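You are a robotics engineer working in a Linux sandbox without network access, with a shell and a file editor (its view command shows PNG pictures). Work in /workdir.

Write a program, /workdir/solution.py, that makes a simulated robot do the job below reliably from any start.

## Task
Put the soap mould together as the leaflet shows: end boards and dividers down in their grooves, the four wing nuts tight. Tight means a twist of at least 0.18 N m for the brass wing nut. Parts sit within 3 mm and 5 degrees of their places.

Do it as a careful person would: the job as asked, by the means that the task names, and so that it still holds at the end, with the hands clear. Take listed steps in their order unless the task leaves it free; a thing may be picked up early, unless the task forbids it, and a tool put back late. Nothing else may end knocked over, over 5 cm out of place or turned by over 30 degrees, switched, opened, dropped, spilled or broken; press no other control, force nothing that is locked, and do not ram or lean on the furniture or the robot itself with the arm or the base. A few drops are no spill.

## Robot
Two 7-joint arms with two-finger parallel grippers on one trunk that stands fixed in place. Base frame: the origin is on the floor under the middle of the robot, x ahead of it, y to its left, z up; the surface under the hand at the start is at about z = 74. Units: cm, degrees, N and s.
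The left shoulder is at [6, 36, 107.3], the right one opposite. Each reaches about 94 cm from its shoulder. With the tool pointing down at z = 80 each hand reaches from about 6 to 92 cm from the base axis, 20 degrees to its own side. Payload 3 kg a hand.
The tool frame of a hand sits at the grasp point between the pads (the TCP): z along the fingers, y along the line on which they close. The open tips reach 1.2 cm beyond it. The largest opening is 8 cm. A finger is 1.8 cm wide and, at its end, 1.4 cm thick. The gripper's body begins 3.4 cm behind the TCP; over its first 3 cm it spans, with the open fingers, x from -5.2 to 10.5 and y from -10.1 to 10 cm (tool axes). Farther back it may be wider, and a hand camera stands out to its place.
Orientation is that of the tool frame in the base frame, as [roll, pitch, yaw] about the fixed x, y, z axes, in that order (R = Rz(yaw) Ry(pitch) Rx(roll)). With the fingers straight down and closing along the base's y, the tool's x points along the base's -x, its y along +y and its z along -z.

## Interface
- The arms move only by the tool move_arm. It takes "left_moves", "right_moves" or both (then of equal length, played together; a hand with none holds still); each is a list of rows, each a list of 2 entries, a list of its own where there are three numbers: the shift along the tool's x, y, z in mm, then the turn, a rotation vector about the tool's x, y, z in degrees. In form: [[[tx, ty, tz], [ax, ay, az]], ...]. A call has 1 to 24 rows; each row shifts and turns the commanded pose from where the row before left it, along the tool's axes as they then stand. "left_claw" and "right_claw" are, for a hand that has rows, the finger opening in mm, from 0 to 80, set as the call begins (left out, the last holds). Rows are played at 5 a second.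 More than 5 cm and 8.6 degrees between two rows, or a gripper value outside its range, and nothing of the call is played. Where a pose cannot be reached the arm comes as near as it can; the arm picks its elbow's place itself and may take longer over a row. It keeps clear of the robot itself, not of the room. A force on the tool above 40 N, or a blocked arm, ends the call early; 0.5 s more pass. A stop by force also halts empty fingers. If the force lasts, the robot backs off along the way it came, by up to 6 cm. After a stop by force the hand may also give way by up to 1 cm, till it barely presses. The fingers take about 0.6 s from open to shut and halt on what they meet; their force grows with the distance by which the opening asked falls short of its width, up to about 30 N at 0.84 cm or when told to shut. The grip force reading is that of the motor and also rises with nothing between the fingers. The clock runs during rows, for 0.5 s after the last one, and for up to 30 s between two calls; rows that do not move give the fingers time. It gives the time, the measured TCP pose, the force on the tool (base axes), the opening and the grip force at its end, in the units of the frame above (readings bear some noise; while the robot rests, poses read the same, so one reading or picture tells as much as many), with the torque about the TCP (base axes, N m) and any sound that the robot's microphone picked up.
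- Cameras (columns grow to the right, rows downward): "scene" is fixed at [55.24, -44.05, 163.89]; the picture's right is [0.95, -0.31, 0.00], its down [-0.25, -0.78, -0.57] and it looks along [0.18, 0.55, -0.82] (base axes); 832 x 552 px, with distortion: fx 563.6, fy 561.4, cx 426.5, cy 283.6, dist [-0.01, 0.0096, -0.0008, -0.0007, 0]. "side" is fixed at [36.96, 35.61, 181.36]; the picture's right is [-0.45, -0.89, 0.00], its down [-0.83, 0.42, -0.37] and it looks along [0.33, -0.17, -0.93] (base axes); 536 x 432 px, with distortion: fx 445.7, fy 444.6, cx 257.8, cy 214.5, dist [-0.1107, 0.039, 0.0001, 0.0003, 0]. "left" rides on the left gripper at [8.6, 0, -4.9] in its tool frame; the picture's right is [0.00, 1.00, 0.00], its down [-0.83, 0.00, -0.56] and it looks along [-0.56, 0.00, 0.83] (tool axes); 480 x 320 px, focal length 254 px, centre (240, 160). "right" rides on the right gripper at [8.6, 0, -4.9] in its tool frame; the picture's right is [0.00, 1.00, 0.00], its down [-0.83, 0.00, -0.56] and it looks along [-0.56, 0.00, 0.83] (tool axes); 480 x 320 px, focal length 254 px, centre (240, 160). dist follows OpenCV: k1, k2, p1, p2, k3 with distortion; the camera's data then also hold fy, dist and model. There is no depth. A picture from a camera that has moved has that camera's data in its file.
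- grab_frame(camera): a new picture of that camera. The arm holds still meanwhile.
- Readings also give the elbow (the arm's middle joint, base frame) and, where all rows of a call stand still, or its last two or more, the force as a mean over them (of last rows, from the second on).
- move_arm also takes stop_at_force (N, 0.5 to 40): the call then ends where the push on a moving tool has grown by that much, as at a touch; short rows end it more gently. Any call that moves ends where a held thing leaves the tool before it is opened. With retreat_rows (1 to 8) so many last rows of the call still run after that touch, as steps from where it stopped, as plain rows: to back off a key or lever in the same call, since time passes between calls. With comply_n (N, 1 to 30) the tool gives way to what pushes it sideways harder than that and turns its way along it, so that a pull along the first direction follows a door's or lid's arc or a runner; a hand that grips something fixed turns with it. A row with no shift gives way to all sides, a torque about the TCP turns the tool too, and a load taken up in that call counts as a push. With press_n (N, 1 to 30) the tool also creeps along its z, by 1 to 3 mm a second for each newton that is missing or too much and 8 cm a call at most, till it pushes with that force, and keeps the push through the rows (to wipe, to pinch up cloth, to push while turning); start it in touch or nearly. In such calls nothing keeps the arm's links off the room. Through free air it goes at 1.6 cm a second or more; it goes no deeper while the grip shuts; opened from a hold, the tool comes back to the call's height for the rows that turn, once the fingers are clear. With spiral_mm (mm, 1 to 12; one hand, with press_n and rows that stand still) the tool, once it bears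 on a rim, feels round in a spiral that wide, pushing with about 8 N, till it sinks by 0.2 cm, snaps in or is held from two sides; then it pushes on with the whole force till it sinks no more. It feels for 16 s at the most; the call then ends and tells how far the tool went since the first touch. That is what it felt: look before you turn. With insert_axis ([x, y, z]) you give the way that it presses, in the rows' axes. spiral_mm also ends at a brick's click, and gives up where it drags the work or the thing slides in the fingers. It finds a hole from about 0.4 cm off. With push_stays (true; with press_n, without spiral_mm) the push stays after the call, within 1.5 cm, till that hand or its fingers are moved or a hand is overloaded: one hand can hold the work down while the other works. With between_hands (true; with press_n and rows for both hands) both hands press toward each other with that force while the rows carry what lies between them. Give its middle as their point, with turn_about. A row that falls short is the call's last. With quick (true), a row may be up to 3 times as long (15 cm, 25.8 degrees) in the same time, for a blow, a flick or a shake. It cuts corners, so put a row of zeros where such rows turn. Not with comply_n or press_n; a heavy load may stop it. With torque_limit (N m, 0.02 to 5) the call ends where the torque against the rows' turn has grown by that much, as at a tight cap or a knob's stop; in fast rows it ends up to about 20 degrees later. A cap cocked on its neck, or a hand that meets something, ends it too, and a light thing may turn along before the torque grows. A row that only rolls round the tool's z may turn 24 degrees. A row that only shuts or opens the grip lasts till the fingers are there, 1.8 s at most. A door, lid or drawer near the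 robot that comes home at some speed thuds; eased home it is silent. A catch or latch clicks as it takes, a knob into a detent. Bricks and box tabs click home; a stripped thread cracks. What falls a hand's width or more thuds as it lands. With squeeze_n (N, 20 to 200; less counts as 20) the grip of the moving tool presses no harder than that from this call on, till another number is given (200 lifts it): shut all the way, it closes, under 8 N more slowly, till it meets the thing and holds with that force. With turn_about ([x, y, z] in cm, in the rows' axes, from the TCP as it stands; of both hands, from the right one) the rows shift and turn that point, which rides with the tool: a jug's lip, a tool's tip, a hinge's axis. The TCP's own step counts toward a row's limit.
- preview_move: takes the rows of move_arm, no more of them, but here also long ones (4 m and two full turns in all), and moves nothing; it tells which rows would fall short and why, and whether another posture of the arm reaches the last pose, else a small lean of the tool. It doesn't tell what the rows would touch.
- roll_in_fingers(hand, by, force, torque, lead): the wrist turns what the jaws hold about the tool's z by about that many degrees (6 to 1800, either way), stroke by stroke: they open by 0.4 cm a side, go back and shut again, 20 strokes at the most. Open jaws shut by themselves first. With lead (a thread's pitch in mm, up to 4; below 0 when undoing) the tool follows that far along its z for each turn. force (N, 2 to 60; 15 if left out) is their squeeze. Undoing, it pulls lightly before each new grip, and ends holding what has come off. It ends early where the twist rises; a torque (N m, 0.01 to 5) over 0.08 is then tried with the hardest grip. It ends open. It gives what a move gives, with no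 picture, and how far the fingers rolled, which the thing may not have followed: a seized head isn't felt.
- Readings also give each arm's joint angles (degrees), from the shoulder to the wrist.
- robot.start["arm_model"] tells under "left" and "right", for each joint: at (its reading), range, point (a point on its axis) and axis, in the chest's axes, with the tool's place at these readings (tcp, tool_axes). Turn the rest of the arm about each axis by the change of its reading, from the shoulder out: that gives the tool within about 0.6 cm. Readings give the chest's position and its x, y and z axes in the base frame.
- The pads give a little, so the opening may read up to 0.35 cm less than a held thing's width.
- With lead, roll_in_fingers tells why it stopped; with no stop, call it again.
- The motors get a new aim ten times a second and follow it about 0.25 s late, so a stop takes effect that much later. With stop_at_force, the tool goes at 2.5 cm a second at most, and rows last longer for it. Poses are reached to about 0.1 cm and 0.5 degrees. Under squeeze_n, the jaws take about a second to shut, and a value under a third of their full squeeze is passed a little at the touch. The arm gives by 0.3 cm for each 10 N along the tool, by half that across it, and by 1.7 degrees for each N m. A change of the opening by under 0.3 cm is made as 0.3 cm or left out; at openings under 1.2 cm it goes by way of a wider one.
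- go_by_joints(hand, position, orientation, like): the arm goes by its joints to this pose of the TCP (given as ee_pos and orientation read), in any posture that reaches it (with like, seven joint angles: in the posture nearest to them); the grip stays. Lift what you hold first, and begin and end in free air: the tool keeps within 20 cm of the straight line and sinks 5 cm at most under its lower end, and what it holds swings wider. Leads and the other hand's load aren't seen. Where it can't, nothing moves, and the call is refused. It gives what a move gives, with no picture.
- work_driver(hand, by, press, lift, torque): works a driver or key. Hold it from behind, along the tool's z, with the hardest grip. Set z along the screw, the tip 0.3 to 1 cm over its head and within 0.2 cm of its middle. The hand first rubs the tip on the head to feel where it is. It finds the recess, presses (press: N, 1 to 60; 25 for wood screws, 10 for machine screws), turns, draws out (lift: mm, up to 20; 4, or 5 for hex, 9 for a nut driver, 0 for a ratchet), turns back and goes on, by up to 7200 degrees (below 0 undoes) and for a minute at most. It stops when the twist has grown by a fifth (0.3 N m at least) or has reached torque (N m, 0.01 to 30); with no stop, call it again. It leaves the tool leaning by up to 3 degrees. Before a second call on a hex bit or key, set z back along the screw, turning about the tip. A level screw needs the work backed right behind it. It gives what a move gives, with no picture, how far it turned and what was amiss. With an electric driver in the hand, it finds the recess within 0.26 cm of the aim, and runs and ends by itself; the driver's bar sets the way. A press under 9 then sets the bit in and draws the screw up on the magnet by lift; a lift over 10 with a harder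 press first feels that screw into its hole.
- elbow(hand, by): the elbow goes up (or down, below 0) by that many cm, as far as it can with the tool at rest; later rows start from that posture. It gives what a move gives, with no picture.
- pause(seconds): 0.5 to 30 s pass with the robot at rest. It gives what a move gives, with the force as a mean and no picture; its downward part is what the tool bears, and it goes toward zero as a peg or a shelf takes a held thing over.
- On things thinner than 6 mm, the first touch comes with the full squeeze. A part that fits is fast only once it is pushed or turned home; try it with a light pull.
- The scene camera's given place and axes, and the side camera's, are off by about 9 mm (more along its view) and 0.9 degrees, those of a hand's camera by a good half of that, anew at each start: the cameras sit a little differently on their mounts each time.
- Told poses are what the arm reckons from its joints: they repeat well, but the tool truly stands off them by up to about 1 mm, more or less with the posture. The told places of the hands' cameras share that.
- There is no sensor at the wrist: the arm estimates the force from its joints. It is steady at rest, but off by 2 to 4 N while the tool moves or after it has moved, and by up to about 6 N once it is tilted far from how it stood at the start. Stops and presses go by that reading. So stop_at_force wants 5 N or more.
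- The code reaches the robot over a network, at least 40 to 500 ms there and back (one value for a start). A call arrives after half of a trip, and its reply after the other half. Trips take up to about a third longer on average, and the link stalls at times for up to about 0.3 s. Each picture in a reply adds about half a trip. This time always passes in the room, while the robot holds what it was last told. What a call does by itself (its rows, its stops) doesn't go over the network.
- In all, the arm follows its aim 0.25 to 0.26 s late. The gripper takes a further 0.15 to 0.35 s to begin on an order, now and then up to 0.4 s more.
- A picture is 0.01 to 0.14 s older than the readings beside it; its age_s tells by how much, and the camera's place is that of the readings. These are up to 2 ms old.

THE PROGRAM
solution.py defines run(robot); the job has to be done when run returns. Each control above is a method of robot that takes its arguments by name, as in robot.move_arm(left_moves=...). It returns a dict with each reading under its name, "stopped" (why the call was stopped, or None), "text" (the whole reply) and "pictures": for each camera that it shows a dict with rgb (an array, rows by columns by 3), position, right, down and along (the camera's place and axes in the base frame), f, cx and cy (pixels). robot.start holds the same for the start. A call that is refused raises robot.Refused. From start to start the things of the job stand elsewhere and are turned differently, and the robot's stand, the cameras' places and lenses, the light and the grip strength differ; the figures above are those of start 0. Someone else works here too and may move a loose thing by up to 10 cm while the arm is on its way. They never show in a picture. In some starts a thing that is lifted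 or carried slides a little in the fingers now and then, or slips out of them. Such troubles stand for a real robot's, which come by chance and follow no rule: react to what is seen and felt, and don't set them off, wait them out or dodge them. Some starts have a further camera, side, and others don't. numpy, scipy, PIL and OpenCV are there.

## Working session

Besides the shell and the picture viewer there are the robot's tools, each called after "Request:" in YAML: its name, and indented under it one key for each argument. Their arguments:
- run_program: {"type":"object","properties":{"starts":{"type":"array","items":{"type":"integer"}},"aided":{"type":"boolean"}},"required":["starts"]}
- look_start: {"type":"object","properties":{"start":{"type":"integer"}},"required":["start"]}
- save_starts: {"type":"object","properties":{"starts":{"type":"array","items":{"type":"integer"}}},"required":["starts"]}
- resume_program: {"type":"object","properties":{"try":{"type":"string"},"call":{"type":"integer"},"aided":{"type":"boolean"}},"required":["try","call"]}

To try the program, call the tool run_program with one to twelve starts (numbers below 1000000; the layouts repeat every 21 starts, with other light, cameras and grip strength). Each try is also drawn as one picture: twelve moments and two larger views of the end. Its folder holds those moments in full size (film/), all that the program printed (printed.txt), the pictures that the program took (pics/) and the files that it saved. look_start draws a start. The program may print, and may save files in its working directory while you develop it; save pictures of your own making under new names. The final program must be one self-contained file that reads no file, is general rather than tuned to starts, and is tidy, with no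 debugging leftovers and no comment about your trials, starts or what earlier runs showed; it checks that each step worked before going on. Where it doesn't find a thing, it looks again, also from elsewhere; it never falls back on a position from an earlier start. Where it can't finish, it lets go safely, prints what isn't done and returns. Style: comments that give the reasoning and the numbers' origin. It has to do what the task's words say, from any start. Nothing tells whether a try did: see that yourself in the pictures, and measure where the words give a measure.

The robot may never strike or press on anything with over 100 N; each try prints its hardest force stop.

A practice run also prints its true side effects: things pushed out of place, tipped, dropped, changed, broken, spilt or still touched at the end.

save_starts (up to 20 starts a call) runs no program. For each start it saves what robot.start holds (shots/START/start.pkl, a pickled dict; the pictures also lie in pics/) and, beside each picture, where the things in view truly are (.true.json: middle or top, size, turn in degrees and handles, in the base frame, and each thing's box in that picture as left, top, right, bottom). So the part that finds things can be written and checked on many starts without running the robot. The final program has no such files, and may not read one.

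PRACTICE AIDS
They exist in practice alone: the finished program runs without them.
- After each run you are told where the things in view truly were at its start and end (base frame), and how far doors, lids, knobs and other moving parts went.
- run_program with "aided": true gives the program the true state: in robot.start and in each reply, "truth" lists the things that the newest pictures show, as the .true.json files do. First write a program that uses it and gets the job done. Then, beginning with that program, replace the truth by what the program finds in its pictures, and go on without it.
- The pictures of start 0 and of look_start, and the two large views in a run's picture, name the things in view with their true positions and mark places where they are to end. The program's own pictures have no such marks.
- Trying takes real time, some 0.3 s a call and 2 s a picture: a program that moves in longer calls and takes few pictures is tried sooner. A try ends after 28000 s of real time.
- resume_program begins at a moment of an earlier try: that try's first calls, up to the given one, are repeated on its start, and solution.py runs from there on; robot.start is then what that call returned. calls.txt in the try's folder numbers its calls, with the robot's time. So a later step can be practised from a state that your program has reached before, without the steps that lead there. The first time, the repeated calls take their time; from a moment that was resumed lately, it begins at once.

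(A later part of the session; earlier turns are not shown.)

```bash
cd /workdir; sed -n 340,670p src/i_job.py
```

```text
        relief, rim = Relief(self.bench, [thing]), thing.pose(thing.shape.points)
        for shift in (SHIFTS[k] for k in np.argsort(-gains) if gains[k] > 1.0):
            way = np.linspace(0, 1, 25)[:, None] * shift
            swept = rim + way[4::2, None]
            if relief.at(relief.room, swept).min() > 0.3 and self.bench.inside(swept[-1]).min() > 0:
                poses = [thing.pose.shifted(by) for by in way]
                for grip, arm in itertools.product(grips, arms):
                    if self.can_come_down(arm, relief, [pose @ grip.pose for pose in poses[::8]], grip.opening).all():
                        self.slide(arm, [thing], grip, poses)
                        self.relook(arm, [thing])
                        return True
        return False

    def insert_boards(self, shape):
        bench = self.bench
        for _ in range(16):
            if len(bench.seated(shape)) == PARTS[shape]:
                return
            self.bring_base_near(shape)
            upright = [board for board in bench.loose(shape) if board.pose.lean <= 6]
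            # A fallen board comes first; one that lies on the mould is in the way even before its turn.
            fallen = [board for board in bench.loose(END) + bench.loose(DIVIDER)
                      if board.pose.lean > 6 and (board.shape is shape or board.middle[2] > FLOOR)]
            board = max(fallen, key=lambda board: board.middle[2]) if fallen else self.need(shape)[0]
            if board.shape is shape and self.insert_board([board] if fallen else upright) or self.move_board(board):
                continue
            # If no hand has room there, it is drawn away; else the boards in the block or the mould make way.
            on_table = fallen and board.middle[2] < TABLE + 1
            if not (on_table and (self.draw_board(board) or upright and self.insert_board(upright))):
                self.make_room(board, board_grips(board))
                self.move_board(board)
        raise Failed(f'the {shape.name}s are not all in')

    def ways_in(self, board):
        """The grips that may put a board in, how far short of its seat they let go, and its free seats by number."""
        seats = [(k, board_seat(k) @ way) for k in range(6) for way in (Pose(), HALF_TURN)
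                 if BOARDS[k] is board.shape and k not in self.bench.seated(board.shape)]
        if board.pose.lean <= 6:
            return top_grips(board.shape), 0.0, seats
        # The hand leans so far that it has to let go of a fallen board only 2 cm into its grooves.
        return sorted((grip for grip in board_grips(board) if grip.lean < 65), key=lambda grip: grip.lean), 3.2, seats

    def insert_board(self, boards):
        """Takes one of these like boards straight to its grooves; False if no hand can."""
        grips, short, seats = self.ways_in(boards[0])
        goals = [self.bench.base.pose @ seat.raised(short) for _, seat in seats]
        plans = [(plan, board) for board in boards if (plan := self.choose(board, grips, goals, self.arms[::-1]))]
        if plans:
            # The board that needs most lean has the first choice of grooves.
            (arm, grip, goal), board = max(plans, key=lambda pair: pair[0][1].lean)
            k, seat = seats[goals.index(goal)]
            self.take(arm, board, grip)
            self.insert(arm, k, seat, SIDE_SIZE[2],
                        lambda view: self.between_grooves(arm, view, k) @ Pose(R=seat.R), short)
        return bool(plans)

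    def move_board(self, board):
        """Sets a board on the bare table, better placed for the next grip; False if no hand can."""
        grips, R = board_grips(board), board.pose.R
        places = [place for hand in self.arms[::-1] for place in self.spots(board, hand, 60)]
        # An end board is stood upright, or first on its short edge. A divider is too thin to stand safely.
        edges = [0] + [90, -90] * bool(abs(R[2, 1]) < 0.95) if board.shape is END else []
        ways = [(turn([angle, 0, 0]), 0.0, places) for angle in edges]
        # Else it is let go of as it lies or leans, from as low as the hand can go, and ends up flat.
        flat = turn([0, 0, heading(R[:, 1]) - 90]) @ turn([0, -np.copysign(90, R[2, 0]), 0])
        handy = self.handy(board, resting(board.shape, np.zeros(2), flat), places)
        for R, drop, places in ways + [(R, drop, handy) for drop in (1.0, 5.0)]:
            rest = resting(board.shape, np.zeros(2), R)
            for grip in grips:
                tool = rest @ grip.pose
                short = max(0.0, TABLE + 0.03 - tool(hand_points(grip.opening))[:, 2].min())
                if short <= drop and np.linalg.norm(tool.tool_lean) < 72:
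                    if self.carry(board, [grip], [place @ rest.raised(short) for place in places]):
                        return True
        return False

    def handy(self, board, flat, places):
        """Those places where a hand can turn a board on edge if it lies flat like this, or a little turned."""
        relief, lying = Relief(self.bench, [board]), Thing(board.shape, flat)
        # For a quarter turn the hand has to start with its camera low.
        ways = [(arm, grip) for grip in board_grips(lying) for arm in self.arms if (flat @ grip.pose).R[2, 0] < -0.45]
        if board.shape is DIVIDER:
            grips, short, seats = self.ways_in(lying)
            goals = [self.bench.base.pose @ seat.raised(short) for _, seat in seats]
            ways = [(arm, grip) for grip in grips for arm in self.arms
                    if self.can_grip(arm, relief, DIVIDER, goals, grip).any()]
        places = [place for place in places if not (place @ flat).near(board.pose, 3.0, 25.0)]
        for swing in (-12, 0, 12) if ways else ():
            poses = [place @ Pose.flat(0, 0, 0, swing) @ flat for place in places]
            able = [self.can_grip(arm, relief, board.shape, poses, grip) for arm, grip in ways]
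            places = list(itertools.compress(places, np.any(able, 0)))
        return places if ways else []

    def draw_board(self, board):
        """Draws a board that lies flat out of a tight spot, with the finger tips on its face; False if no hand can."""
        relief, ends = Relief(self.bench, [board]), [board.pose.shifted(shift) for shift in SHIFTS]
        bare = np.reshape([place.p for hand in self.arms for place in self.spots(board, hand, 60)], (-1, 3))
        remote = cdist(board.middle + np.r_[[0 * UP], SHIFTS] - TABLE * UP, bare).min(1, initial=99)
        # Best is a place where a hand can take it, next best one nearer to the open table.
        able = [self.can_grip(arm, relief, board.shape, ends, grip) for grip in board_grips(board) for arm in self.arms]
        gains = remote[0] - remote[1:] + 15 * np.minimum(np.sum(able, 0), 3)
        # The arm gives, so 2.5 mm too far press with about 8 N.
        level = board.middle[2] + board.shape.high[0] - 0.33
        grips = [Grip(board.pose.inverse() @ skimming(board.middle, down(yaw, tilt), level), 0.0)
                 for tilt in (0, 20, 40) for yaw in range(0, 360, 15)]
        return self.fetch(board, grips, self.arms[::-1], gains)

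    def between_grooves(self, arm, view, k):
        """Where a board belongs, from its two grooves as they stand: the sides have play on the studs."""
        ends = []
        for seat, side in sorted(self.bench.seated(SIDE).items()):
            fit([side], [view], self.bench.scene(arm.name), (0.05, 0.05, 0.0, 0.0, 0.0, 0.15), (0.2, 0.15))
            ends.append(side.pose([GROOVE_X[k] * (1, -1)[seat], 0, 0]))
        return Pose(np.mean(ends, 0), turn([0, 0, heading(ends[1] - ends[0]) - 90]))

    def insert(self, arm, k, seat, depth, place, short=0.0):
        """Slides the load down its studs or grooves, which are `depth` long, and lets go `short` of their end."""
        bench, thing = self.bench, arm.load
        self.over_mould(arm, seat.raised(depth + 2.2))

        def over_seat(view):
            self.relook(arm, bench.mould(), view=view)
            return place(view).raised(depth + 0.3)
        # The holes and grooves take it from 1.5 mm off; if it catches, it is felt in with a wobble.
        for wobble in (0.0, 0.2, 0.3, 0.2, 0.35):
            self.line_up(arm, over_seat)
            top = arm.aim
            if self.enter(arm, wobble):
                bottom = arm.aim.at_height(top.p[2] - depth - 0.45 + short)
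                arm.move(bottom, step=0.4, settle=1, stop_at_force=10)
                if arm.pose.distance(bottom) < 0.8:
                    break
            arm.move(top.raised(0.4), step=0.4)
        else:
            raise Failed(f'the {thing.shape.name} did not go in')
        self.release(arm)
        # Let go of, it slides the rest of the way by its weight.
        thing.pose = place(arm.look())
        self.relook(arm, [thing], SEATED)
        # One picture tells the height to 3 mm only; the last survey measures it from all sides.
        if not bench.sits(thing, k, 0.6):
            raise Failed(f'the {thing.shape.name} is not right down')
        thing.seat = k

    def enter(self, arm, wobble):
        """Lowers the load from 3 mm over its studs or grooves to 6 mm below that; True if both its ends followed."""
        shape, top = arm.load.shape, arm.aim
        ends = np.array([shape.low, shape.high]) * [1, 1, 0]
        before = (arm.pose @ arm.load.pose)(ends)
        # If it catches, the arm gives: 3 mm too far make 6 N. The ends circle and swing at different paces.
        poses = line(top, top.raised(-0.4), 0.15)
        for t in np.linspace(0, 1, 24) if wobble else ():
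            size = wobble * min(1, 5 * t, 10 * (1 - t))
            swing = np.degrees(size / shape.high.max()) * np.sin(2 * np.pi * 2.2 * t)
            shift = turn([0, 0, 360 * 3.2 * t]) @ [size, 0, -0.4 - 0.25 * t]
            poses.append(Pose(top.p + shift, turn([0, 0, swing]) @ top.R))
        arm.play(poses + line(poses[-1], top.raised(-0.9), 0.15) + [top.raised(-0.9)])
        view = arm.look()
        self.check_load(arm, view)
        sunk = (before - (view.tool @ arm.load.pose)(ends))[:, 2]
        print('    sunk', sunk)  # DEV
        return sunk.min() > 0.58

    # ------------------------------------------------------------ nuts
    def spots(self, thing, arm, count, route=None):
        """Poses at so many bare places that this arm reaches with ease, off the base's route; the best first."""
        bench = self.bench
        xy = bench.fine.xy[::10, ::10].reshape(-1, 2)
        relief, radius = Relief(bench, [thing]), arm.kinematics.radius(xy)
        route = np.array([bench.state]) if route is None else route
        distance = base_distance(route[:, None], xy).min(0)
        bare = (relief.at(relief.room, xy) > 5) & (bench.inside(xy) > 7) & (distance > 6)
        able = bare & (radius > 52) & (radius < 75)
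        # The hand's body reaches 11 cm to either side, so nearer to the mould it may have no room.
        best = xy[able][np.argsort(np.maximum(distance, 120 - 9 * distance)[able])]
        return [Pose.flat(x, y, 0, yaw) for x, y in best[:count] for yaw in range(0, 360, 30)]

    def move_nut(self, nut, route=None):
        """Takes a nut one step nearer to standing where a hand can take it from above; False if no hand can."""
        for hand in self.arms:
            places = self.spots(nut, hand, 150, route)
            if nut.pose.lean < 20:
                arm = self.carry(nut, top_grips(NUT), [place.raised(TABLE) for place in places])
            else:
                arm = places and (self.stand_nut(nut, places) or self.lay_nut(nut, places, hand))
            if arm:
                self.bench.things.remove(nut)
                self.bench.find_nuts([arm.look()])
                return True
        return False

    def stand_nut(self, nut, places):
        """Only pads that face the wing tips can stand it up."""
        turning = lying_grip(nut.pose, 90, NUT_PICK_TILT)
        tilt = min(NUT_PLACE_TILT, NUT_PICK_TILT + nut.pose.lean - 10)
        stood = resting(NUT, np.zeros(2), down(0, tilt) @ turning.pose.R.T)
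        stood = stood.raised(max(0.1, TABLE + 0.05 - (stood @ turning.pose)(BODY)[:, 2].min()))
        return self.carry(nut, [turning], [place @ stood for place in places])

    def lay_nut(self, nut, places, hand):
        """Lays a nut where that hand can stand it up, even if it lands a little turned."""
        relief, turning = Relief(self.bench, [nut]), lying_grip(nut.pose, 90, NUT_PICK_TILT)
        goals = [place @ nut.pose.shifted(nut.middle * [-1, -1, 0]) for place in places]
        goals = [goal for goal in goals if not goal.near(nut.pose, 3.0, 25.0)]
        for swing in (-15, 0, 15):
            turned = Pose(nut.middle, turn([0, 0, swing])) @ nut.pose.shifted(-nut.middle)
            grip = nut.pose.inverse() @ turned @ turning.pose
            able = self.can_come_down(hand, relief, [goal @ grip for goal in goals], turning.opening + 0.8)
            goals = list(itertools.compress(goals, able))
        grips = self.any_grips(nut)
        return self.carry(nut, grips, goals) or self.carry(nut, grips, goals, strained=True)

    def any_grips(self, nut):
        """All ways to take a nut, the surest first."""
        if nut.pose.lean < 20:
            return top_grips(NUT)
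        ways = [(yaw, tilt) for yaw in (90, 0, 20, -20) for tilt in (0, 10, -10, 20, -20, 30, 35, 40, 45)]
        ways += [(45, 30), (-45, 30)] + [(yaw, tilt) for yaw in (70, -70) for tilt in (0, 15, 30)]
        ways = [(yaw + flip, tilt) for yaw, tilt in ways for flip in (0, 180)]
        # The hand gets farthest when it leans by 45 degrees straight away from its shoulder.
        ways += [(heading(nut.middle - arm.kinematics.shoulder) + 180 + yaw - nut.pose.yaw, tilt)
                 for tilt in (35, 40, 45, 50) for yaw in (0, 10, -10) for arm in self.arms]
        return [lying_grip(nut.pose, yaw, tilt) for yaw, tilt in ways]

    def fit_nuts(self):
        bench = self.bench
        for _ in range(40):
            if len(self.tight) == 4:
                return
            begun = set(bench.seated(NUT)) - self.tight
            # The nut that was moved last is seen through first.
            nuts = [] if begun else sorted(self.need(NUT)[::-1], key=lambda nut: nut.pose.lean > 20)
            ready = [(arm, nut, grip) for arm in self.arms for nut in nuts if nut.pose.lean < 20
                     for grip in top_grips(NUT)[:2]
                     if self.can_come_down(arm, Relief(bench, [nut]), [nut.pose @ grip.pose], grip.opening)[0]]
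            if (begun or ready) and self.bring_base_near(NUT):
                continue
            if begun:
                self.screw_down(self.left, min(begun))
                continue
            # The left hand reaches all studs, so those nearest the right one are kept for last.
            free = sorted({0, 1, 2, 3} - self.tight, key=lambda k: spare_reach(bench.state, [(self.right, STUDS[k])]))
            ready = [(plan, k) for plan in ready for k in free if spare_reach(bench.state, [(plan[0], STUDS[k])]) > 0]
            if ready:
                plan, k = ready[0]
                self.take(*plan)
                self.start_thread(plan[0], k)
            elif not any(self.move_nut(nut) for nut in nuts):
                self.move_nut(nuts[0], self.make_room(nuts[0], self.any_grips(nuts[0])))
        raise Failed('the wing nuts are not all on')

    def start_thread(self, arm, k):
        """Sets the held nut on its stud and turns it, pressing lightly, till the thread has it."""
        bench, nut = self.bench, arm.load

        def over_stud(height):
            # The stud's height is known better than one picture tells it.
            stud = np.append(bench.base.pose(STUDS[k])[:2], STUD_TOP + height)
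            return Pose.flat(*stud, arm.first_yaw(stud) + (Pose(R=down(0)) @ nut.pose).yaw)

        def seen_over_stud(view):
            self.relook(arm, bench.mould(), view=view)
            return over_stud(0.3)
        self.over_mould(arm, bench.base.pose.inverse() @ over_stud(2.5))
        self.line_up(arm, seen_over_stud)
        # The arm gives, so 4 mm too far press with about 8 N.
        arm.move(arm.aim.raised(-0.7), step=0.15, settle=1)
        arm.screw(bench.base.pose(STUDS[k]), 300, sink=300 / 360 * PITCH)
        arm.move(arm.aim.at_height(arm.look().tool.p[2]))
        self.release(arm)
        self.relook(arm, [nut], SEATED)
        if not bench.sits(nut, k):
            raise Failed('the wing nut did not stay on its stud')
        nut.seat = k

    def screw_down(self, arm, k):
        """Turns a nut half a turn at a time till it is tight.

        The pads close on its body, so that their edges bear on the wings: held by its
        wing tips it slides out at about 0.35 N m.
        """
        bench = self.bench
        nut = bench.seated(NUT)[k]

        def grip():
            first = arm.first_yaw(nut.pose.p)
            return Pose([*nut.pose.p[:2], RIM + 1.75], down(first - (first - nut.pose.yaw) % 180))
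        self.use(arm).travel(grip().raised(6), claw=NUT_SPAN + 1.2)
        self.relook(arm, bench.mould())
        self.relook(arm, [nut], SEATED)
        arm.travel(grip().raised(3))
        self.lower(arm, grip())
        arm.hold, twist = Grip(Pose(), NUT_SPAN), 0.0
        # The stud stands 7 mm over the rim, which makes 11 half turns.
        for stroke in range(15):
            if not 0.2 < arm.grip(0, rows=5) < 1.9:
                raise Failed('the fingers missed the wing nut')
            slack = arm.torque[2]
            # The first stroke presses a little, in case the thread has not caught yet.
            # While the hand turns, the reading wavers by 0.3 N m.
            free = arm.screw(arm.aim.p, min(180, arm.turn_left()), sink=0.25 * (stroke == 0), torque_limit=0.42)
            # A stop lets go of the twist. It is built up again, 0.05 to 0.3 N m a step, to a
            # safe margin over the 0.18 asked for; at about 1 the mould would turn on the table.
            for _ in range(0 if free else 14):
                if arm.torque[2] - slack > 0.45 or arm.turn_left() < 0:
                    break
                arm.screw(arm.aim.p, 3.5)
            # What the reading loses as the fingers open is the twist that the nut bore.
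            twist = arm.torque[2]
            arm.grip(NUT_SPAN + 1.2)
            twist -= arm.torque[2]
            print('    twist', twist, free)  # DEV
            if not free and twist > 0.3:
                break
            # Under load the wings lag 15 degrees behind the pads.
            arm.roll(-15 * (not free) - 180 * (arm.turn_left() < 110))
        arm.hold = None
        arm.move(arm.aim.raised(7), step=2.0)
        nut.pose = Pose.flat(*nut.pose.p[:2], RIM, arm.aim.tool_yaw + 15)
        self.relook(arm, [nut], (0.2, 0.2, 0.3, 0.5, 0.5, 15.0))
        if twist <= 0.3 or nut.pose.p[2] > RIM + 0.3:
            raise Failed('the wing nut did not come tight')
        self.tight.add(k)


def run(robot):
    Job(robot).finish()
```

```bash
cd /workdir; cat src/g_plan.py; cat src/d_shapes.py
```

```text
# ---------------------------------------------------------------- room for the hand
def body_points():
    """The hand behind its fingers, in the tool frame, 3 mm larger than it measures in pictures."""
    angle = np.arange(0, 2 * np.pi, 0.3)
    wrist = [np.c_[5.5 * np.cos(angle), 5.5 * np.sin(angle), 0 * angle - back] for back in (11, 15, 20, 25)]
    # Half the width, and the outline in x and z, of the body, the camera and the box across from it.
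    parts = [(10.6, [(-3.4, -10.5), (-3.4, -4.8), (-2.0, -3.1), (2.0, -3.1), (3.4, -4.8), (3.4, -10.5)]),
             (4.6, [(3.4, -4.8), (9.9, -4.8), (11.2, -6.7)]), (2.1, [(-2.8, -4.4), (-5.4, -4.4), (-5.5, -8.0)])]
    faces = [patch([x0, -y, z0], [x1 - x0, 0, z1 - z0], [0, 2 * y, 0], 0.9)
             for y, outline in parts for (x0, z0), (x1, z1) in zip(outline, outline[1:])]
    return np.concatenate(wrist + faces)


BODY = body_points()


def hand_points(opening):
    outline = [(0.0, 1.25), (1.4, 1.25), (1.55, -0.6), (3.4, -3.4)]
    faces = [patch([-0.9, side * (opening / 2 + y0), z0], [0, side * (y1 - y0), z1 - z0], [1.8, 0, 0], 0.5)
             for side in (1, -1) for (y0, z0), (y1, z1) in zip(outline, outline[1:])]
    return np.concatenate(faces + [BODY])


class Relief:
    """How high things stand over each cell of the table; they count 3 mm wider than they are."""

    def __init__(self, bench, without=()):
        self.grid = bench.fine
        heights = np.float32(bench.backdrop)
        solids = [solid for thing in bench.scene() if thing not in without for solid in thing.solids()]
        for solid in sorted(solids, key=lambda solid: solid[:, 2].max()):
            cv2.fillConvexPoly(heights, cv2.convexHull(self.grid.cells(solid)[:, ::-1].copy()), solid[:, 2].max())
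        self.heights = cv2.dilate(heights, cv2.getStructuringElement(cv2.MORPH_ELLIPSE, (3, 3)))
        # The points on the forearm lie up to 4 cm apart.
        self.wide = cv2.dilate(heights, cv2.getStructuringElement(cv2.MORPH_ELLIPSE, (19, 19)))
        self.room = ndimage.distance_transform_edt(self.heights < TABLE + 0.1) * self.grid.cell

    def at(self, values, points):
        return values[tuple(np.moveaxis(self.grid.cells(points), -1, 0))]

    def admits(self, poses, opening):
        """Whether the hand can come straight down to each pose."""
        points = hand_points(opening)
        placed = np.array([pose(points) for pose in poses])
        return (placed[..., 2] > self.at(self.heights, placed) - 0.02).all(1)

    def admits_arm(self, points):
        return (points[..., 2] > self.at(self.wide, points)).all(1)


# ---------------------------------------------------------------- a route for the base
def on_base(states, local):
    """Where a point of the base lies when the base has this x, y and yaw."""
    x, y, yaw = np.moveaxis(np.asarray(states), -1, 0)
    c, s = np.cos(np.radians(yaw)), np.sin(np.radians(yaw))
    return np.stack([x + c * local[0] - s * local[1], y + s * local[0] + c * local[1]], -1)


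def base_distance(states, xy):
    """How far a place lies from the base in each of these states."""
    local = on_base(states * [0, 0, -1], np.moveaxis(xy[..., :2] - states[..., :2], -1, 0))
    return np.linalg.norm(np.maximum(np.abs(local) - np.array(BASE_SIZE[:2]) / 2, 0), axis=-1)


def spare_reach(states, task):
    """By how much the hands, with their fingers straight down, reach all their points."""
    return Kinematics.UPRIGHT_REACH - np.maximum.reduce([arm.kinematics.radius(on_base(states, p)) for arm, p in task])


class BaseRoute:
    """Slides the base, in thought, to where the hands reach their work on it.

    A state is the base's x, y and yaw. A task lists pairs of an arm and a point of the base for it to reach.
    """

    TURN = 4.0

    def __init__(self, bench, arms):
        self.bench, self.arms = bench, arms
        self.here = bench.state
        self.nuts = [nut.middle for nut in bench.loose(NUT)]
        self.relief = Relief(bench, bench.mould() + bench.loose(NUT))

    @staticmethod
    def nearest(states, distance):
        """The least that a function of places gives along the base's rim."""
        half = np.array(BASE_SIZE[:2]) / 2
        rim = [half * [t, s] for s in (-1, 1) for t in np.linspace(-1, 1, 25)]
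        rim += [half * [s, t] for s in (-1, 1) for t in np.linspace(-1, 1, 11)]
        return reduce(np.minimum, (distance(on_base(states, point)) for point in rim))

    def gaps(self, states):
        """From the base's rim to the nearest big thing, to the table's edge and to the nearest nut."""
        nuts = [base_distance(states, nut) - NUT_SPAN / 2 for nut in self.nuts]
        return (self.nearest(states, lambda xy: self.relief.at(self.relief.room, xy)),
                self.nearest(states, self.bench.inside), reduce(np.minimum, nuts, np.full(states.shape[:-1], 20.0)))

    def spare_room(self, states, points):
        """How far the base stays from these points of a hand and its arm, with 2 cm in hand."""
        free = np.ones(self.bench.fine.shape, bool)
        free[tuple(self.bench.fine.cells(points[points[:, 2] < TAB_TOP + 0.5]).T)] = False
        room = ndimage.distance_transform_edt(free) * self.bench.fine.cell
        return self.nearest(states, lambda xy: self.relief.at(room, xy)) - 2.0

    @staticmethod
    def price(room, edge, nuts):
        """What a cm of the way costs: more through a narrow gap, or where a nut has to be put aside first."""
        return 1 + 8 * ramp(room, 2.5, 0.5) + 2 * ramp(nuts, 1.5, 0.3) + 100 * ramp(np.minimum(room, edge), 0.5, -0.5)

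    def steered(self, wishes):
        """The cheapest route with a side as a firm handle, as (arm, grip, states).

        A wish is a weight and a function that gives, for states, the cm to spare.
        """
        grips = [Grip(side_seat(k) @ grip.pose, grip.width, 0.4)
                 for k in self.bench.seated(SIDE) for grip in top_grips(SIDE)[:2]]
        steps = np.arange(-34, 13), np.arange(-38, 39), np.arange(-120, 121, self.TURN)
        offsets = np.stack(np.meshgrid(*steps, indexing='ij'), -1)
        states, away = self.here + offsets, np.abs(offsets / [1, 1, self.TURN]).max(-1)
        room, edge, nuts = self.gaps(states)
        price = self.price(room, edge, nuts)
        # Reach to spare and room around the mould are worth a longer way.
        lack = sum(weight * np.maximum(1.0 - spare, 0) + 6 * np.maximum(3.0 - spare, 0)
                   for weight, spare in ((weight, wish(states)) for weight, wish in wishes))
        lack += 6 * np.maximum(4 - room, 0) + 8 * np.maximum(3 - edge, 0) + np.maximum(6 - nuts, 0) + 5 * price
        # From a tight spot the first steps may have to be tight too.
        free = (np.minimum(room, edge) > 0.5) | (away <= 4)
        routes = []
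        for arm, grip in itertools.product(self.arms, grips):
            hand = on_base(states, grip.pose.p)
            usable = free & arm.kinematics.reaches_upright(hand, states[..., 2] + grip.pose.tool_yaw)
            if usable[away == 0]:
                cost, before = self.costs(usable, price, (away == 0)[usable].argmax())
                total = cost + lack[usable]
                nodes = [total.argmin()]
                while before[nodes[-1]] >= 0:
                    nodes.append(before[nodes[-1]])
                # The steps of the grid are smoothed out.
                path = np.pad(states[usable][nodes[::-1]], [(1, 1), (0, 0)], 'edge')
                routes.append((total.min(), arm, grip, ndimage.uniform_filter1d(path, 3, axis=0)))
        return min(routes, key=lambda route: route[0])[1:] if routes else None

    def costs(self, usable, price, start):
        """The cost of getting to each usable state, and the state before it."""
        number = np.where(usable, usable.cumsum().reshape(usable.shape) - 1, -1)
        links = []
        for step in itertools.product((-1, 0, 1), repeat=3):
            others = ndimage.shift(number, step, order=0, cval=-1)
            both = usable & (others >= 0)
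            # A turn counts as the way of a point 10 cm from the middle.
            length = np.linalg.norm(np.multiply(step, [1, 1, 10 * np.radians(self.TURN)]))
            links.append((number[both], others[both], length * price[both]))
        rows, columns, lengths = map(np.concatenate, zip(*links))
        return dijkstra(sparse.csr_matrix((lengths, (rows, columns))), indices=start, return_predecessors=True)

    def trailing(self, handle, shift):
        """The states that the base goes through when one point of it is dragged along a line.

        It turns like a trailer; its feet rub at about 13.5 cm from its middle.
        """
        path, step = [self.here], shift / 8
        for _ in range(8):
            lever = on_base(path[-1], handle) - path[-1][:2]
            angle = (lever[0] * step[1] - lever[1] * step[0]) / (13.5 ** 2 + lever @ lever)
            path.append(path[-1] + [*(step + angle * lever[::-1] * [1, -1]), np.degrees(angle)])

    def dragged(self, task):
        """Pulls of 6 cm by a stud, as (stud, states), those first that bring the task nearest."""
        pulls = [(stud, self.trailing(stud, shift)) for stud in STUDS for shift in circle(0, 0, 6.0)]
        paths = np.array([path for _, path in pulls])
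        gain = spare_reach(paths[:, -1], task) - spare_reach(self.here, task)
        # A far stud wants a leaning hand.
        lean = [max(0, -max(spare_reach(self.here, [(arm, stud)]) for arm in self.arms)) for stud, _ in pulls]
        merit = gain - 0.3 * self.price(*self.gaps(paths[:, 1:])).mean(1) - 0.2 * np.array(lean)
        return [pulls[k] for k in np.argsort(-merit) if gain[k] > 0.5 and merit[k] > -6]


# ---------------------------------------------------------------- models of the parts
# A look is [red, green, blue, is brass], of a top face and of a flank: medians over
# white-balanced pictures, with the table at 1. Steel mirrors too much to have one.
TABLE_LOOK = np.array([1.0, 1.0, 1.0, 0.0])
BEECH = ([1.65, 1.26, 0.86, 0], [0.83, 0.59, 0.36, 0])
WALNUT = ([0.65, 0.44, 0.34, 0], [0.28, 0.18, 0.13, 0])
WHITE = ([1.95, 1.84, 1.77, 0], [0.81, 0.75, 0.71, 0])
HOLE = ([0.26, 0.15, 0.05, 0],) * 2
BRASS = ([0.94, 0.63, 0.19, 1],) * 2
STEEL = ([np.nan] * 4,) * 2


def rectangle(x0, x1, y0, y1):
    return np.array([[x0, y0], [x1, y0], [x1, y1], [x0, y1]])


def circle(x, y, radius, corners=12):
    angle = np.arange(corners) * 2 * np.pi / corners
    return np.c_[x + radius * np.cos(angle), y + radius * np.sin(angle)]


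def patch(corner, first, second, spacing):
    """Points over a parallelogram."""
    u, v = (np.linspace(0, 1, int(np.linalg.norm(side) / spacing) + 2) for side in (first, second))
    return (np.array(corner) + u[:, None, None] * first + v[:, None] * second).reshape(-1, 3)


def prism(outline, low, high, axis=2, upper=None):
    """The two rings of corners of an outline that is drawn out along an axis."""
    upper = outline if upper is None else upper
    return np.array([np.insert(np.array(ring, float), axis, level, 1)
                     for ring, level in ((outline, low), (upper, high))])


def box(size):
    return prism(rectangle(-size[0] / 2, size[0] / 2, -size[1] / 2, size[1] / 2), 0, size[2])


class Shape:
    """Convex solids with their looks, and points along the edges that a picture may show."""

    def __init__(self, name, solids, outlines, spacing=0.3):
        self.name = name
        self.corners = [rings.reshape(-1, 3) for rings, _ in solids]
        self.planes = [np.unique(ConvexHull(c).equations.round(6), axis=0) for c in self.corners]
        self.looks = [np.array(look, float) for _, look in solids]
        every = np.concatenate(self.corners)
        self.low, self.high = every.min(0), every.max(0)
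        self.middle = (self.low + self.high) / 2
        points, tangents = [], []
        for lower, upper in outlines:
            starts = np.concatenate([lower, upper, lower])
            ends = np.concatenate([np.roll(lower, 1, 0), np.roll(upper, 1, 0), upper])
            for a, b in zip(starts, ends):
                length = np.linalg.norm(b - a)
                # Long edges get fewer points a cm, so that the short ones count too.
                count = int(np.ceil(np.sqrt(length * 0.5) / spacing)) if length > 0.1 else 0
                points += [a + (b - a) * (k + 1) / (count + 1) for k in range(count)]
                tangents += [(b - a) / length] * count
        self.points, self.tangents = np.array(points), np.array(tangents)


def base_shape():
    studs = [(prism(circle(x, y, STUD_RADIUS, 8), 0, STUD_HEIGHT), STEEL)
             for x in (-STUD_X, STUD_X) for y in (-STUD_Y, STUD_Y)]
    # It stands on 2 mm feet, and its bevelled edges show 1 mm inside its faces.
    slab = box(BASE_SIZE)
    slab[:, :, 2] = [[0.3], [BASE_SIZE[2] - 0.1]]
    return Shape('base', [(slab, WALNUT)] + studs, [slab], 0.15)


def side_shape():
    """Grooves on its +y face."""
    length, width, height = SIDE_SIZE
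    face, back = width / 2, width / 2 - GROOVE_DEPTH
    walls = [x + s * w / 2 for x, w in zip(GROOVE_X, GROOVE_WIDTH) for s in (-1, 1)]
    lands = np.reshape([-length / 2] + walls + [length / 2], (-1, 2))
    # The plain face is cut in four, so that a close-up has enough points on its edges.
    outline = [(x, -face) for x in np.linspace(length / 2, -length / 2, 5)]
    for x0, x1 in lands:
        outline += [(x0, back), (x0, face), (x1, face), (x1, back)]
    del outline[5], outline[-1]
    solids = [rectangle(-length / 2, length / 2, -face, back)] + [rectangle(*x, back - 0.01, face) for x in lands]
    holes = [prism(circle(x, 0, HOLE_RADIUS), height - 0.01, height + 0.002) for x in (-STUD_X, STUD_X)]
    return Shape('side', [(prism(s, 0, height), BEECH) for s in solids] + [(hole, HOLE) for hole in holes],
                 [prism(outline, 0, height)] + holes)


def divider_shape():
    thickness, width, height = DIVIDER_SIZE
    half, tab, top = width / 2, TAB_WIDTH / 2, height + TAB_HEIGHT
    outline = [(-half, 0), (half, 0), (half, height), (tab, height),
               (tab, top), (-tab, top), (-tab, height), (-half, height)]
    slabs = [prism(o, -thickness / 2, thickness / 2, 0)
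             for o in (rectangle(-half, half, 0, height), rectangle(-tab, tab, height - 0.01, top), outline)]
    return Shape('divider', [(slab, WHITE) for slab in slabs[:2]], slabs[2:], 0.15)


def nut_shape():
    wing = np.array([(0.7, 0.25), (1.4, 0.65), (1.9, 1.4), (1.75, 1.9), (1.4, 2.05), (1.0, 1.9), (0.62, 1.0)])
    solids = [prism(circle(0, 0, 0.8, 16), 0, 1.0, upper=circle(0, 0, 0.63, 16))]
    solids += [prism(wing * [side, 1], -0.17, 0.17, 1) for side in (1, -1)]
    return Shape('wing nut', [(solid, BRASS) for solid in solids], solids, 0.2)


BASE, SIDE, DIVIDER, NUT = base_shape(), side_shape(), divider_shape(), nut_shape()
END = Shape('end board', [(box(END_SIZE), BEECH)], [box(END_SIZE)], 0.15)
BLOCK = Shape('slotted block', [(box(BLOCK_SIZE), WALNUT)], [box(BLOCK_SIZE)], 0.15)
BOARDS = (END, DIVIDER, DIVIDER, DIVIDER, DIVIDER, END)


def lying_nut(x, y, yaw, rest=NUT_RESTS[0]):
    """A nut on its side; x, y is under its middle."""
    lean, roll, height = rest
    R = turn([0, 0, yaw]) @ turn([lean, 0, 0]) @ turn([0, 0, roll])
    return Pose(np.array([x, y, TABLE + height]) - R @ [0, 0, 1.05], R)


class Thing:
    """A part and where it is: in the base frame, or in the tool frame of the hand that holds it."""

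    def __init__(self, shape, pose):
        self.shape, self.pose = shape, pose
        self.holder = None  # the name of the hand that holds it
        self.seat = None  # the number of its place in the mould, once it is there
        self.racked = False  # whether it stands in a slot of the block

    def seen_from(self, view):
        return view.tool @ self.pose if self.holder else self.pose

    def solids(self):
        return [self.pose(corners) for corners in self.shape.corners]

    @property
    def middle(self):
        return self.pose(self.shape.middle)

    @property
    def on_end(self):
        return self.shape is SIDE and not self.holder and abs(self.pose.R[2, 0]) > 0.9


def place_together(things, pose):
    """Gives the first thing this pose; the others keep their places on it."""
    change = pose @ things[0].pose.inverse()
    for thing in things:
        thing.pose = change @ thing.pose


def cast(origin, rays, placed):
    """How far each ray gets among the (shape, pose) pairs, and the look of what it meets."""
    depth = np.where(rays[:, 2] < -1e-3, (TABLE - origin[2]) / np.minimum(rays[:, 2], -1e-3), 1e3)
    look = np.tile(TABLE_LOOK, (len(rays), 1))
    for shape, pose in placed:
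        start, local = pose.inverse()(origin), rays @ pose.R + 1e-9
        slabs = (np.array([shape.low, shape.high])[:, None] - start) / local
        near = np.flatnonzero(slabs.min(0).max(1) < slabs.max(0).min(1))
        for planes, looks in zip(shape.planes, shape.looks) if len(near) else ():
            slope = local[near] @ planes[:, :3].T
            at = -(planes[:, :3] @ start + planes[:, 3]) / slope
            entries = np.where(slope < 0, at, -np.inf)
            entry = entries.max(1)
            hit = (entry > 0) & (entry < np.where(slope > 0, at, np.inf).min(1)) & (entry < depth[near])
            upward = np.clip(planes[entries[hit].argmax(1), :3] @ pose.R[2], 0, 1)[:, None]
            depth[near[hit]], look[near[hit]] = entry[hit], upward * looks[0] + (1 - upward) * looks[1]
    return depth, look
```

```bash
cd /workdir; cat src/a_core.py; cat src/b_arm.py
```

```text
"""Puts the soap mould together in the leaflet's order: sides, end boards, dividers, wing nuts.

The hand cameras survey the table, and models of the parts are fitted to the pictures' edges.
The loose base is slid to where the hands reach their work on it. The wing nuts lie on their
sides, so each is stood up first. After any mishap the hands let go and the table is surveyed anew.

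Lengths are in cm and angles in degrees, in the robot's base frame.
"""
import contextlib
import itertools
from functools import cached_property, reduce

import cv2
import numpy as np
from scipy import ndimage, sparse
from scipy.optimize import least_squares
from scipy.sparse.csgraph import dijkstra
from scipy.spatial import ConvexHull
from scipy.spatial.distance import cdist
from scipy.spatial.transform import Rotation

# ---------------------------------------------------------------- the parts
# Sizes as measured in rectified close-ups. The mould's own x runs along it.
TABLE = 74.0
BASE_SIZE = (30.0, 13.2, 1.8)
STUD_X, STUD_Y, STUD_RADIUS, STUD_HEIGHT = 12.8, 4.7, 0.4, 7.7
SIDE_SIZE = (28.8, 2.4, 5.2)
HOLE_RADIUS = 0.45
GROOVE_X = (-10.3, -6.0, -2.0, 2.0, 6.0, 10.3)
GROOVE_WIDTH = (1.12, 0.52, 0.52, 0.52, 0.52, 1.12)
GROOVE_DEPTH = 0.5
BLOCK_SIZE = (24.0, 9.0, 2.4)
SLOT_X = (-10.0, -6.0, -2.0, 2.0, 6.0, 10.0)
SLOT_FLOOR = 0.8
END_SIZE = (1.0, 7.8, 5.2)
DIVIDER_SIZE = (0.4, 7.8, 5.2)
TAB_WIDTH, TAB_HEIGHT = 3.6, 1.8
FLOOR = TABLE + BASE_SIZE[2]
RIM = FLOOR + SIDE_SIZE[2]
STUD_TOP = TABLE + STUD_HEIGHT
TAB_TOP = FLOOR + DIVIDER_SIZE[2] + TAB_HEIGHT
# The nut's frame: origin in its bearing face, x along the wings, z up the thread.
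WING_TIP = np.array([0.0, 0.0, 1.45])
NUT_SPAN = 3.8
# How it lies, on both wings, on its body and one wing, or upside down: its axis' lean, its roll, its middle's height.
NUT_RESTS = ((114.0, 0.0, 0.6), (95.0, 12.0, 0.68), (95.0, -12.0, 0.68), (180.0, 0.0, 1.0))
PITCH = 0.125

UP = np.array([0.0, 0.0, 1.0])


class Failed(Exception):
    """A step did not work; the message says which."""


# ---------------------------------------------------------------- geometry
def unit(v):
    return v / np.maximum(np.linalg.norm(v, axis=-1, keepdims=True), 1e-12)


def wrap(angle, period=360.0):
    return (angle + period / 2) % period - period / 2


def turn(vector):
    return Rotation.from_rotvec(vector, degrees=True).as_matrix()


def turn_vector(R):
    return Rotation.from_matrix(R).as_rotvec(degrees=True)


def heading(v):
    return np.degrees(np.arctan2(v[..., 1], v[..., 0]))


def down(yaw, tilt=0.0):
    """Fingers down. At yaw 0 the camera is on the robot's side and looks ahead;
    a tilt above 0 swings the fingers toward the camera and so raises it."""
    return turn([0, 0, yaw]) @ np.diag([-1.0, 1.0, -1.0]) @ turn([0, tilt, 0])


class Pose:
    def __init__(self, p=(0.0, 0.0, 0.0), R=np.eye(3)):
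        self.p, self.R = np.array(p, float), np.array(R, float)

    @staticmethod
    def flat(x, y, z, yaw):
        return Pose([x, y, z], turn([0, 0, yaw]))

    def __matmul__(self, other):
        return Pose(self.p + self.R @ other.p, self.R @ other.R)

    def __call__(self, points):
        return np.asarray(points, float) @ self.R.T + self.p

    def inverse(self):
        return Pose(-self.R.T @ self.p, self.R.T)

    def shifted(self, by):
        return Pose(self.p + by, self.R)

    def raised(self, by):
        return self.shifted(by * UP)

    def at_height(self, z):
        return self.raised(z - self.p[2])

    @property
    def yaw(self):
        return heading(self.R[:, 0])

    @property
    def lean(self):
        return np.degrees(np.arccos(np.clip(self.R[2, 2], -1, 1)))

    @property
    def tool_lean(self):
        """The rotation vector that swings fingers pointing straight down to where these point."""
        axis = np.cross(-UP, self.R[:, 2])
        return unit(axis) * np.degrees(np.arctan2(np.linalg.norm(axis), -self.R[2, 2]))

    @property
    def tool_yaw(self):
        """The yaw of `down` that is left once the lean is taken out."""
        x, y = self.R[:, 0], self.R[:, 1]
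        return np.degrees(np.arctan2(-x[1] - y[0], y[1] - x[0]))

    def distance(self, other):
        return np.linalg.norm(self.p - other.p)

    def near(self, other, distance, angle):
        return self.distance(other) < distance and np.linalg.norm(turn_vector(self.R.T @ other.R)) < angle


# The hand camera's nominal place in the tool frame; its columns are right, down, along.
MOUNT = Pose([8.6, 0.0, -4.9], [[0, -0.82688, -0.56238], [1, 0, 0], [0, -0.56238, 0.82688]])


# ---------------------------------------------------------------- kinematics
class Kinematics:
    """The arm as robot.start describes it, to judge poses before going there."""

    # Upper arm and forearm add up to 71.9 cm; near that the arm steers poorly.
    EASY_REACH, UTMOST_REACH = 70.6, 71.6
    # So far from the shoulder the fingers still point straight down, with 1 cm in hand.
    UPRIGHT_REACH = 78.3

    def __init__(self, model, chest):
        self.at = np.array(model['at'])
        self.low, self.high = np.array(model['range']).T + [[6], [-6]]
        self.points = chest(model['point'])
        self.axes = unit(np.array(model['axis']) @ chest.R.T)
        self.tool = chest @ Pose(model['tcp'], np.array(model['tool_axes']).T)
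        self.shoulder = self.points[0]
        # Which way the first and last joints turn the hand about the vertical; the arms are mirror images.
        self.swing, self.spin = np.sign(self.axes[[0, 6], 2])

    def wrist_angle(self, p, yaw):
        """The last joint's angle for fingers that point down with this yaw."""
        middle = (self.low[6] + self.high[6]) / 2
        return middle + wrap(self.spin * (yaw - heading(p[..., :2] - self.shoulder[:2])) - middle)

    def radius(self, p):
        return np.linalg.norm(p[..., :2] - self.shoulder[:2], axis=-1)

    def reaches_upright(self, p, yaw):
        angle = self.wrist_angle(p, yaw)
        return (self.radius(p) < self.UPRIGHT_REACH) & (angle > self.low[6]) & (angle < self.high[6])

    def forward(self, q):
        R, t = np.tile(np.eye(3), (len(q), 1, 1)), np.zeros((len(q), 3))
        points, axes = [], []
        for point, axis, angle in zip(self.points, self.axes, (q - self.at).T):
            points.append(R @ point + t)
            axes.append(R @ axis)
            R = R @ turn(angle[:, None] * axis)
            t = points[-1] - R @ point
        return R @ self.tool.p + t, R @ self.tool.R, np.stack(points, 1), np.stack(axes, 1)

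    def solve(self, poses):
        """Elbow-up joint angles for each pose and the wrist's distance from the shoulder, infinite out of range."""
        p, R = np.array([x.p for x in poses]), np.array([x.R for x in poses])
        q = np.tile([0.0, 40.0, 0.0, 95.0, 0.0, 45.0, 0.0], (len(p), 1))
        q[:, 0] = self.swing * heading(p - self.shoulder)
        q[:, 6] = upright = self.wrist_angle(p, np.array([x.tool_yaw for x in poses]))
        for _ in range(20):
            tcp, axes_now, points, axes = self.forward(q)
            error = np.c_[p - tcp, 30 * np.radians(turn_vector(R @ axes_now.transpose(0, 2, 1)))]
            size = np.linalg.norm(error, axis=1)
            J = np.concatenate([np.cross(axes, tcp[:, None] - points), 30 * axes], 2)
            J[:, 2] = 0
            step = error * np.minimum(1, 15 / np.maximum(size, 1e-9))[:, None]
            dq = J @ np.linalg.solve(J.transpose(0, 2, 1) @ J + 2 * np.eye(6), step[..., None])
            q = q + np.degrees(dq[..., 0])
        stretch = np.linalg.norm(points[:, 4] - self.shoulder, axis=1)
        inside = ((q > self.low) & (q < self.high)).all(1) & (upright > self.low[6]) & (upright < self.high[6])
        # The wrist stays unflipped; only when it is well bent does it come round farther smoothly.
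        inside &= np.abs(q[:, 4]) < np.where(q[:, 5] > 35, 135, 100)
        return q, np.where((size < 0.1) & inside, stretch, np.inf)

    def within(self, q, stretch, strained=False):
        """Unless strained, the elbow and the wrist both keep a bend."""
        return stretch < self.UTMOST_REACH if strained else (stretch < self.EASY_REACH) & (q[:, 5] > 12)

    def reaches(self, pose):
        return self.within(*self.solve([pose]))[0]

    def forearm(self, q):
        """Points on the forearm's end, which lies beside the wrist toward the other arm and is 11 cm thick.

        It swings down with the elbow's drift, so it counts the thicker the farther out.
        """
        _, _, points, axes = self.forward(q)
        back, inward = -self.swing * axes[:, 4], self.swing * axes[:, 5]
        local = np.array([[x, s, z] for s in (-6, -2, 2, 6, 10, 13) for along in (0, 5)
                          for x, z in circle(along, 0, 5.5 + 0.2 * max(s, 0))])
        return points[:, 4:5] + local @ np.stack([back, inward, np.cross(back, inward)], 1)


# ---------------------------------------------------------------- one arm
def line(start, goal, step=4.5, swing=8.0, twist=None, level=True):
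    """Poses along a straight line; `twist` is the whole turn about the vertical.

    With `level` the hand's lean turns with it, so that what it holds stays upright.
    Without, the lean keeps its bearing, which is what keeps far poses within reach.
    """
    twist = wrap(goal.tool_yaw - start.tool_yaw) if twist is None else twist
    carry = twist if level else 0.0
    lean, last_lean = start.tool_lean, turn([0, 0, -carry]) @ goal.tool_lean
    angle = np.hypot(twist, np.linalg.norm(last_lean - lean)) + 0.3 * min(abs(twist), np.linalg.norm(last_lean - lean))
    count = max(1, int(np.ceil(max(np.linalg.norm(goal.p - start.p) / step, angle / swing))))
    return [Pose(start.p + t * (goal.p - start.p),
                 turn(turn([0, 0, t * carry]) @ (lean + t * (last_lean - lean))) @ down(start.tool_yaw + t * twist))
            for t in np.arange(1, count + 1) / count]


class Arm:
    """Moves one hand. Rows are relative, so the commanded pose is kept here as `aim`."""

    def __init__(self, robot, name, bench):
        self.robot, self.name, self.bench = robot, name, bench
        start = robot.start
        chest = Pose(start['chest position'], np.array(start['chest axes']).T)
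        self.kinematics = Kinematics(start['arm_model'][name], chest)
        self.camera = Camera()
        self.load = self.hold = None  # the thing in the fingers, and the grip on it
        self.origin = None  # where the load was taken from
        self.gripped = self.sighted = None  # its pose in the tool frame as reckoned, and as a picture gave it then
        self.bias = np.zeros(3)
        self.read(start)
        self.look()
        self.aim = self.pose

    def read(self, reply):
        name = self.name
        R = Rotation.from_euler('xyz', reply[name + '_orientation'], degrees=True).as_matrix()
        self.told = np.array(reply[name + '_ee_pos'])
        self.pose = Pose(self.told + self.bias, R)
        self.joints = np.array(reply[name + '_joint angles'])
        self.opening = reply[name + '_opening']
        self.force = np.array(reply[name + '_contact_force'])  # DEV
        self.torque = np.array(reply[name + '_wrist_torque'])
        self.stopped = reply['stopped']

    def look(self):
        """A picture. Its camera data give the tool's pose more finely than the readings do."""
        picture = self.robot.grab_frame(camera=self.name)['pictures'][self.name]
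        view = View(picture, self.camera, self.opening)
        self.pose = view.tool
        self.bias += 0.3 * (view.tool.p - self.told - self.bias)
        return view

    def play(self, poses, claw=None, **options):
        """One row for each pose. Returns False if the robot ended the rows early."""
        if claw is not None:
            options[self.name + '_claw'] = 10.0 * claw
        for first in range(0, len(poses), 24):
            rows = []
            for pose in poses[first:first + 24]:
                step = self.aim.inverse() @ pose
                # The robot takes shifts in tenths of a mm; what is rounded off goes into the next row.
                shift, angles = np.round(10 * step.p, 1), np.round(turn_vector(step.R), 2)
                rows.append([shift.tolist(), angles.tolist()])
                self.aim = self.aim @ Pose(shift / 10, turn(angles))
            self.read(self.robot.move_arm(**{self.name + '_moves': rows}, **options))
            if self.stopped:
                self.aim = self.pose
                return False
        return True

    def move(self, goal, step=4.5, swing=8.0, settle=0, **options):
        return self.play(line(self.aim, goal, step, swing) + [goal] * settle, **options)

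    def roll(self, angle):
        """About the fingers' own axis, for which a row may be 24 degrees long."""
        count = int(abs(angle) / 23) + 1
        return self.play([self.aim @ Pose(R=turn([0, 0, angle * min(k + 1, count) / count])) for k in range(count + 1)])

    def first_yaw(self, p):
        """The yaw, over p, from which the wrist has its whole range left for tightening."""
        arm = self.kinematics
        return heading(p - arm.shoulder) + max(arm.spin * arm.low[6], arm.spin * arm.high[6]) - 4

    def turn_left(self):
        """How much farther the wrist can turn the tightening way."""
        arm = self.kinematics
        return arm.spin * self.joints[6] - min(arm.spin * arm.low[6], arm.spin * arm.high[6])

    def screw(self, axis, angle, sink=0.0, **options):
        """Clockwise about the vertical through a point."""
        count = int(np.ceil(angle / 8))
        return self.play([Pose(axis - sink * t * UP, turn([0, 0, -angle * t])) @ self.aim.shifted(-axis)
                          for t in np.arange(1, count + 1) / count], **options)

    def twist_to(self, goal):
        """The turn about the vertical that gets there without passing the wrist's end stop."""
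        arm = self.kinematics
        ends = [arm.spin * arm.wrist_angle(x.p, x.tool_yaw) + heading(x.p - arm.shoulder) for x in (self.aim, goal)]
        return ends[1] - ends[0]

    def clear_height(self, poses):
        """The TCP's height at which the hand and its load pass 1.3 cm over everything, turned as in these poses."""
        points = np.concatenate([hand_points(self.opening)] + (self.load.solids() if self.load else []))
        return self.bench.skyline + 1.3 - min((points @ pose.R[2]).min() for pose in poses)

    def travel(self, goal, claw=None):
        """Up to a clear height, across, and straight down."""
        # A board or side stays as it hangs, unless it is to be tipped.
        level = self.load and self.load.shape is not NUT and abs(self.aim.R[2, 2] - goal.R[2, 2]) < 0.03
        way = dict(twist=self.twist_to(goal), level=level)
        height = self.clear_height([self.aim] + line(self.aim, goal, **way))
        start, end = (x.at_height(max(x.p[2], height)) for x in (self.aim, goal))
        poses = line(self.aim, start, 2.5) if start.p[2] > self.aim.p[2] + 0.01 else []
        poses += line(start, end, **way)
        descent = line(end, goal, 2.5) if end.p[2] > goal.p[2] + 0.01 else []
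        if np.linalg.norm(goal.tool_lean) < 18:
            self.play(poses + [end] + descent + descent[-1:], claw)
        elif self.play(poses + [end], claw) and self.pose.near(end, 1.5, 3.0):
            # Behind a leaning hand the forearm comes low, and lower still with a drooping elbow.
            if abs(self.joints[2]) > 8:
                self.read(self.robot.elbow(hand=self.name, by=10))
            self.play(descent + [goal])
        if not self.pose.near(goal, 1.5, 3.0):
            self.aim = self.pose
            raise Failed(f'the {self.name} arm did not get to {np.round(goal.p, 1)}: {self.stopped}')
        # After a stop `aim` is only as good as a reading, and a slight twist in it adds up over a long
        # way. In free air the tool stands within 1.2 mm of its true aim, which tells that error.
        shift, angles = self.pose.p - self.aim.p, turn_vector(self.pose.R @ self.aim.R.T)
        if np.linalg.norm(shift) > 0.12:
            self.aim = Pose(self.pose.p, turn(0.5 * angles) @ self.aim.R)

    def grip(self, opening, rows=4, **options):
        self.play([self.aim] * rows, claw=opening, **options)
        return self.opening

    @property
    def astray(self):
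        """Whether the elbow has drifted so far that a shoulder joint may come to its end."""
        return self.joints[1] < 0 or abs(self.joints[2]) > 40

    def park(self):
        """Out of the other arm's way, with the elbow up and the upper arm leaning forward."""
        clear = self.bench.skyline + 9
        place = Pose([62.0, 56.0 * np.sign(self.kinematics.shoulder[1]), max(100.0, clear)], down(0))
        if self.aim.distance(place) > 0.5:
            top = self.aim.at_height(max(self.aim.p[2], clear))
            self.play(line(self.aim, top, 2.5) + line(top, place, twist=self.twist_to(place), level=False))
        if self.astray or self.pose.distance(place) > 1.0:
            like = self.kinematics.solve([place])[0][0]
            # If that is refused, the arm has to do with the posture that it has.
            with contextlib.suppress(self.robot.Refused):
                self.read(self.robot.go_by_joints(hand=self.name, position=place.p.tolist(),
                                                  orientation=[180.0, 0.0, 180.0], like=like.tolist()))
                self.aim = place
```

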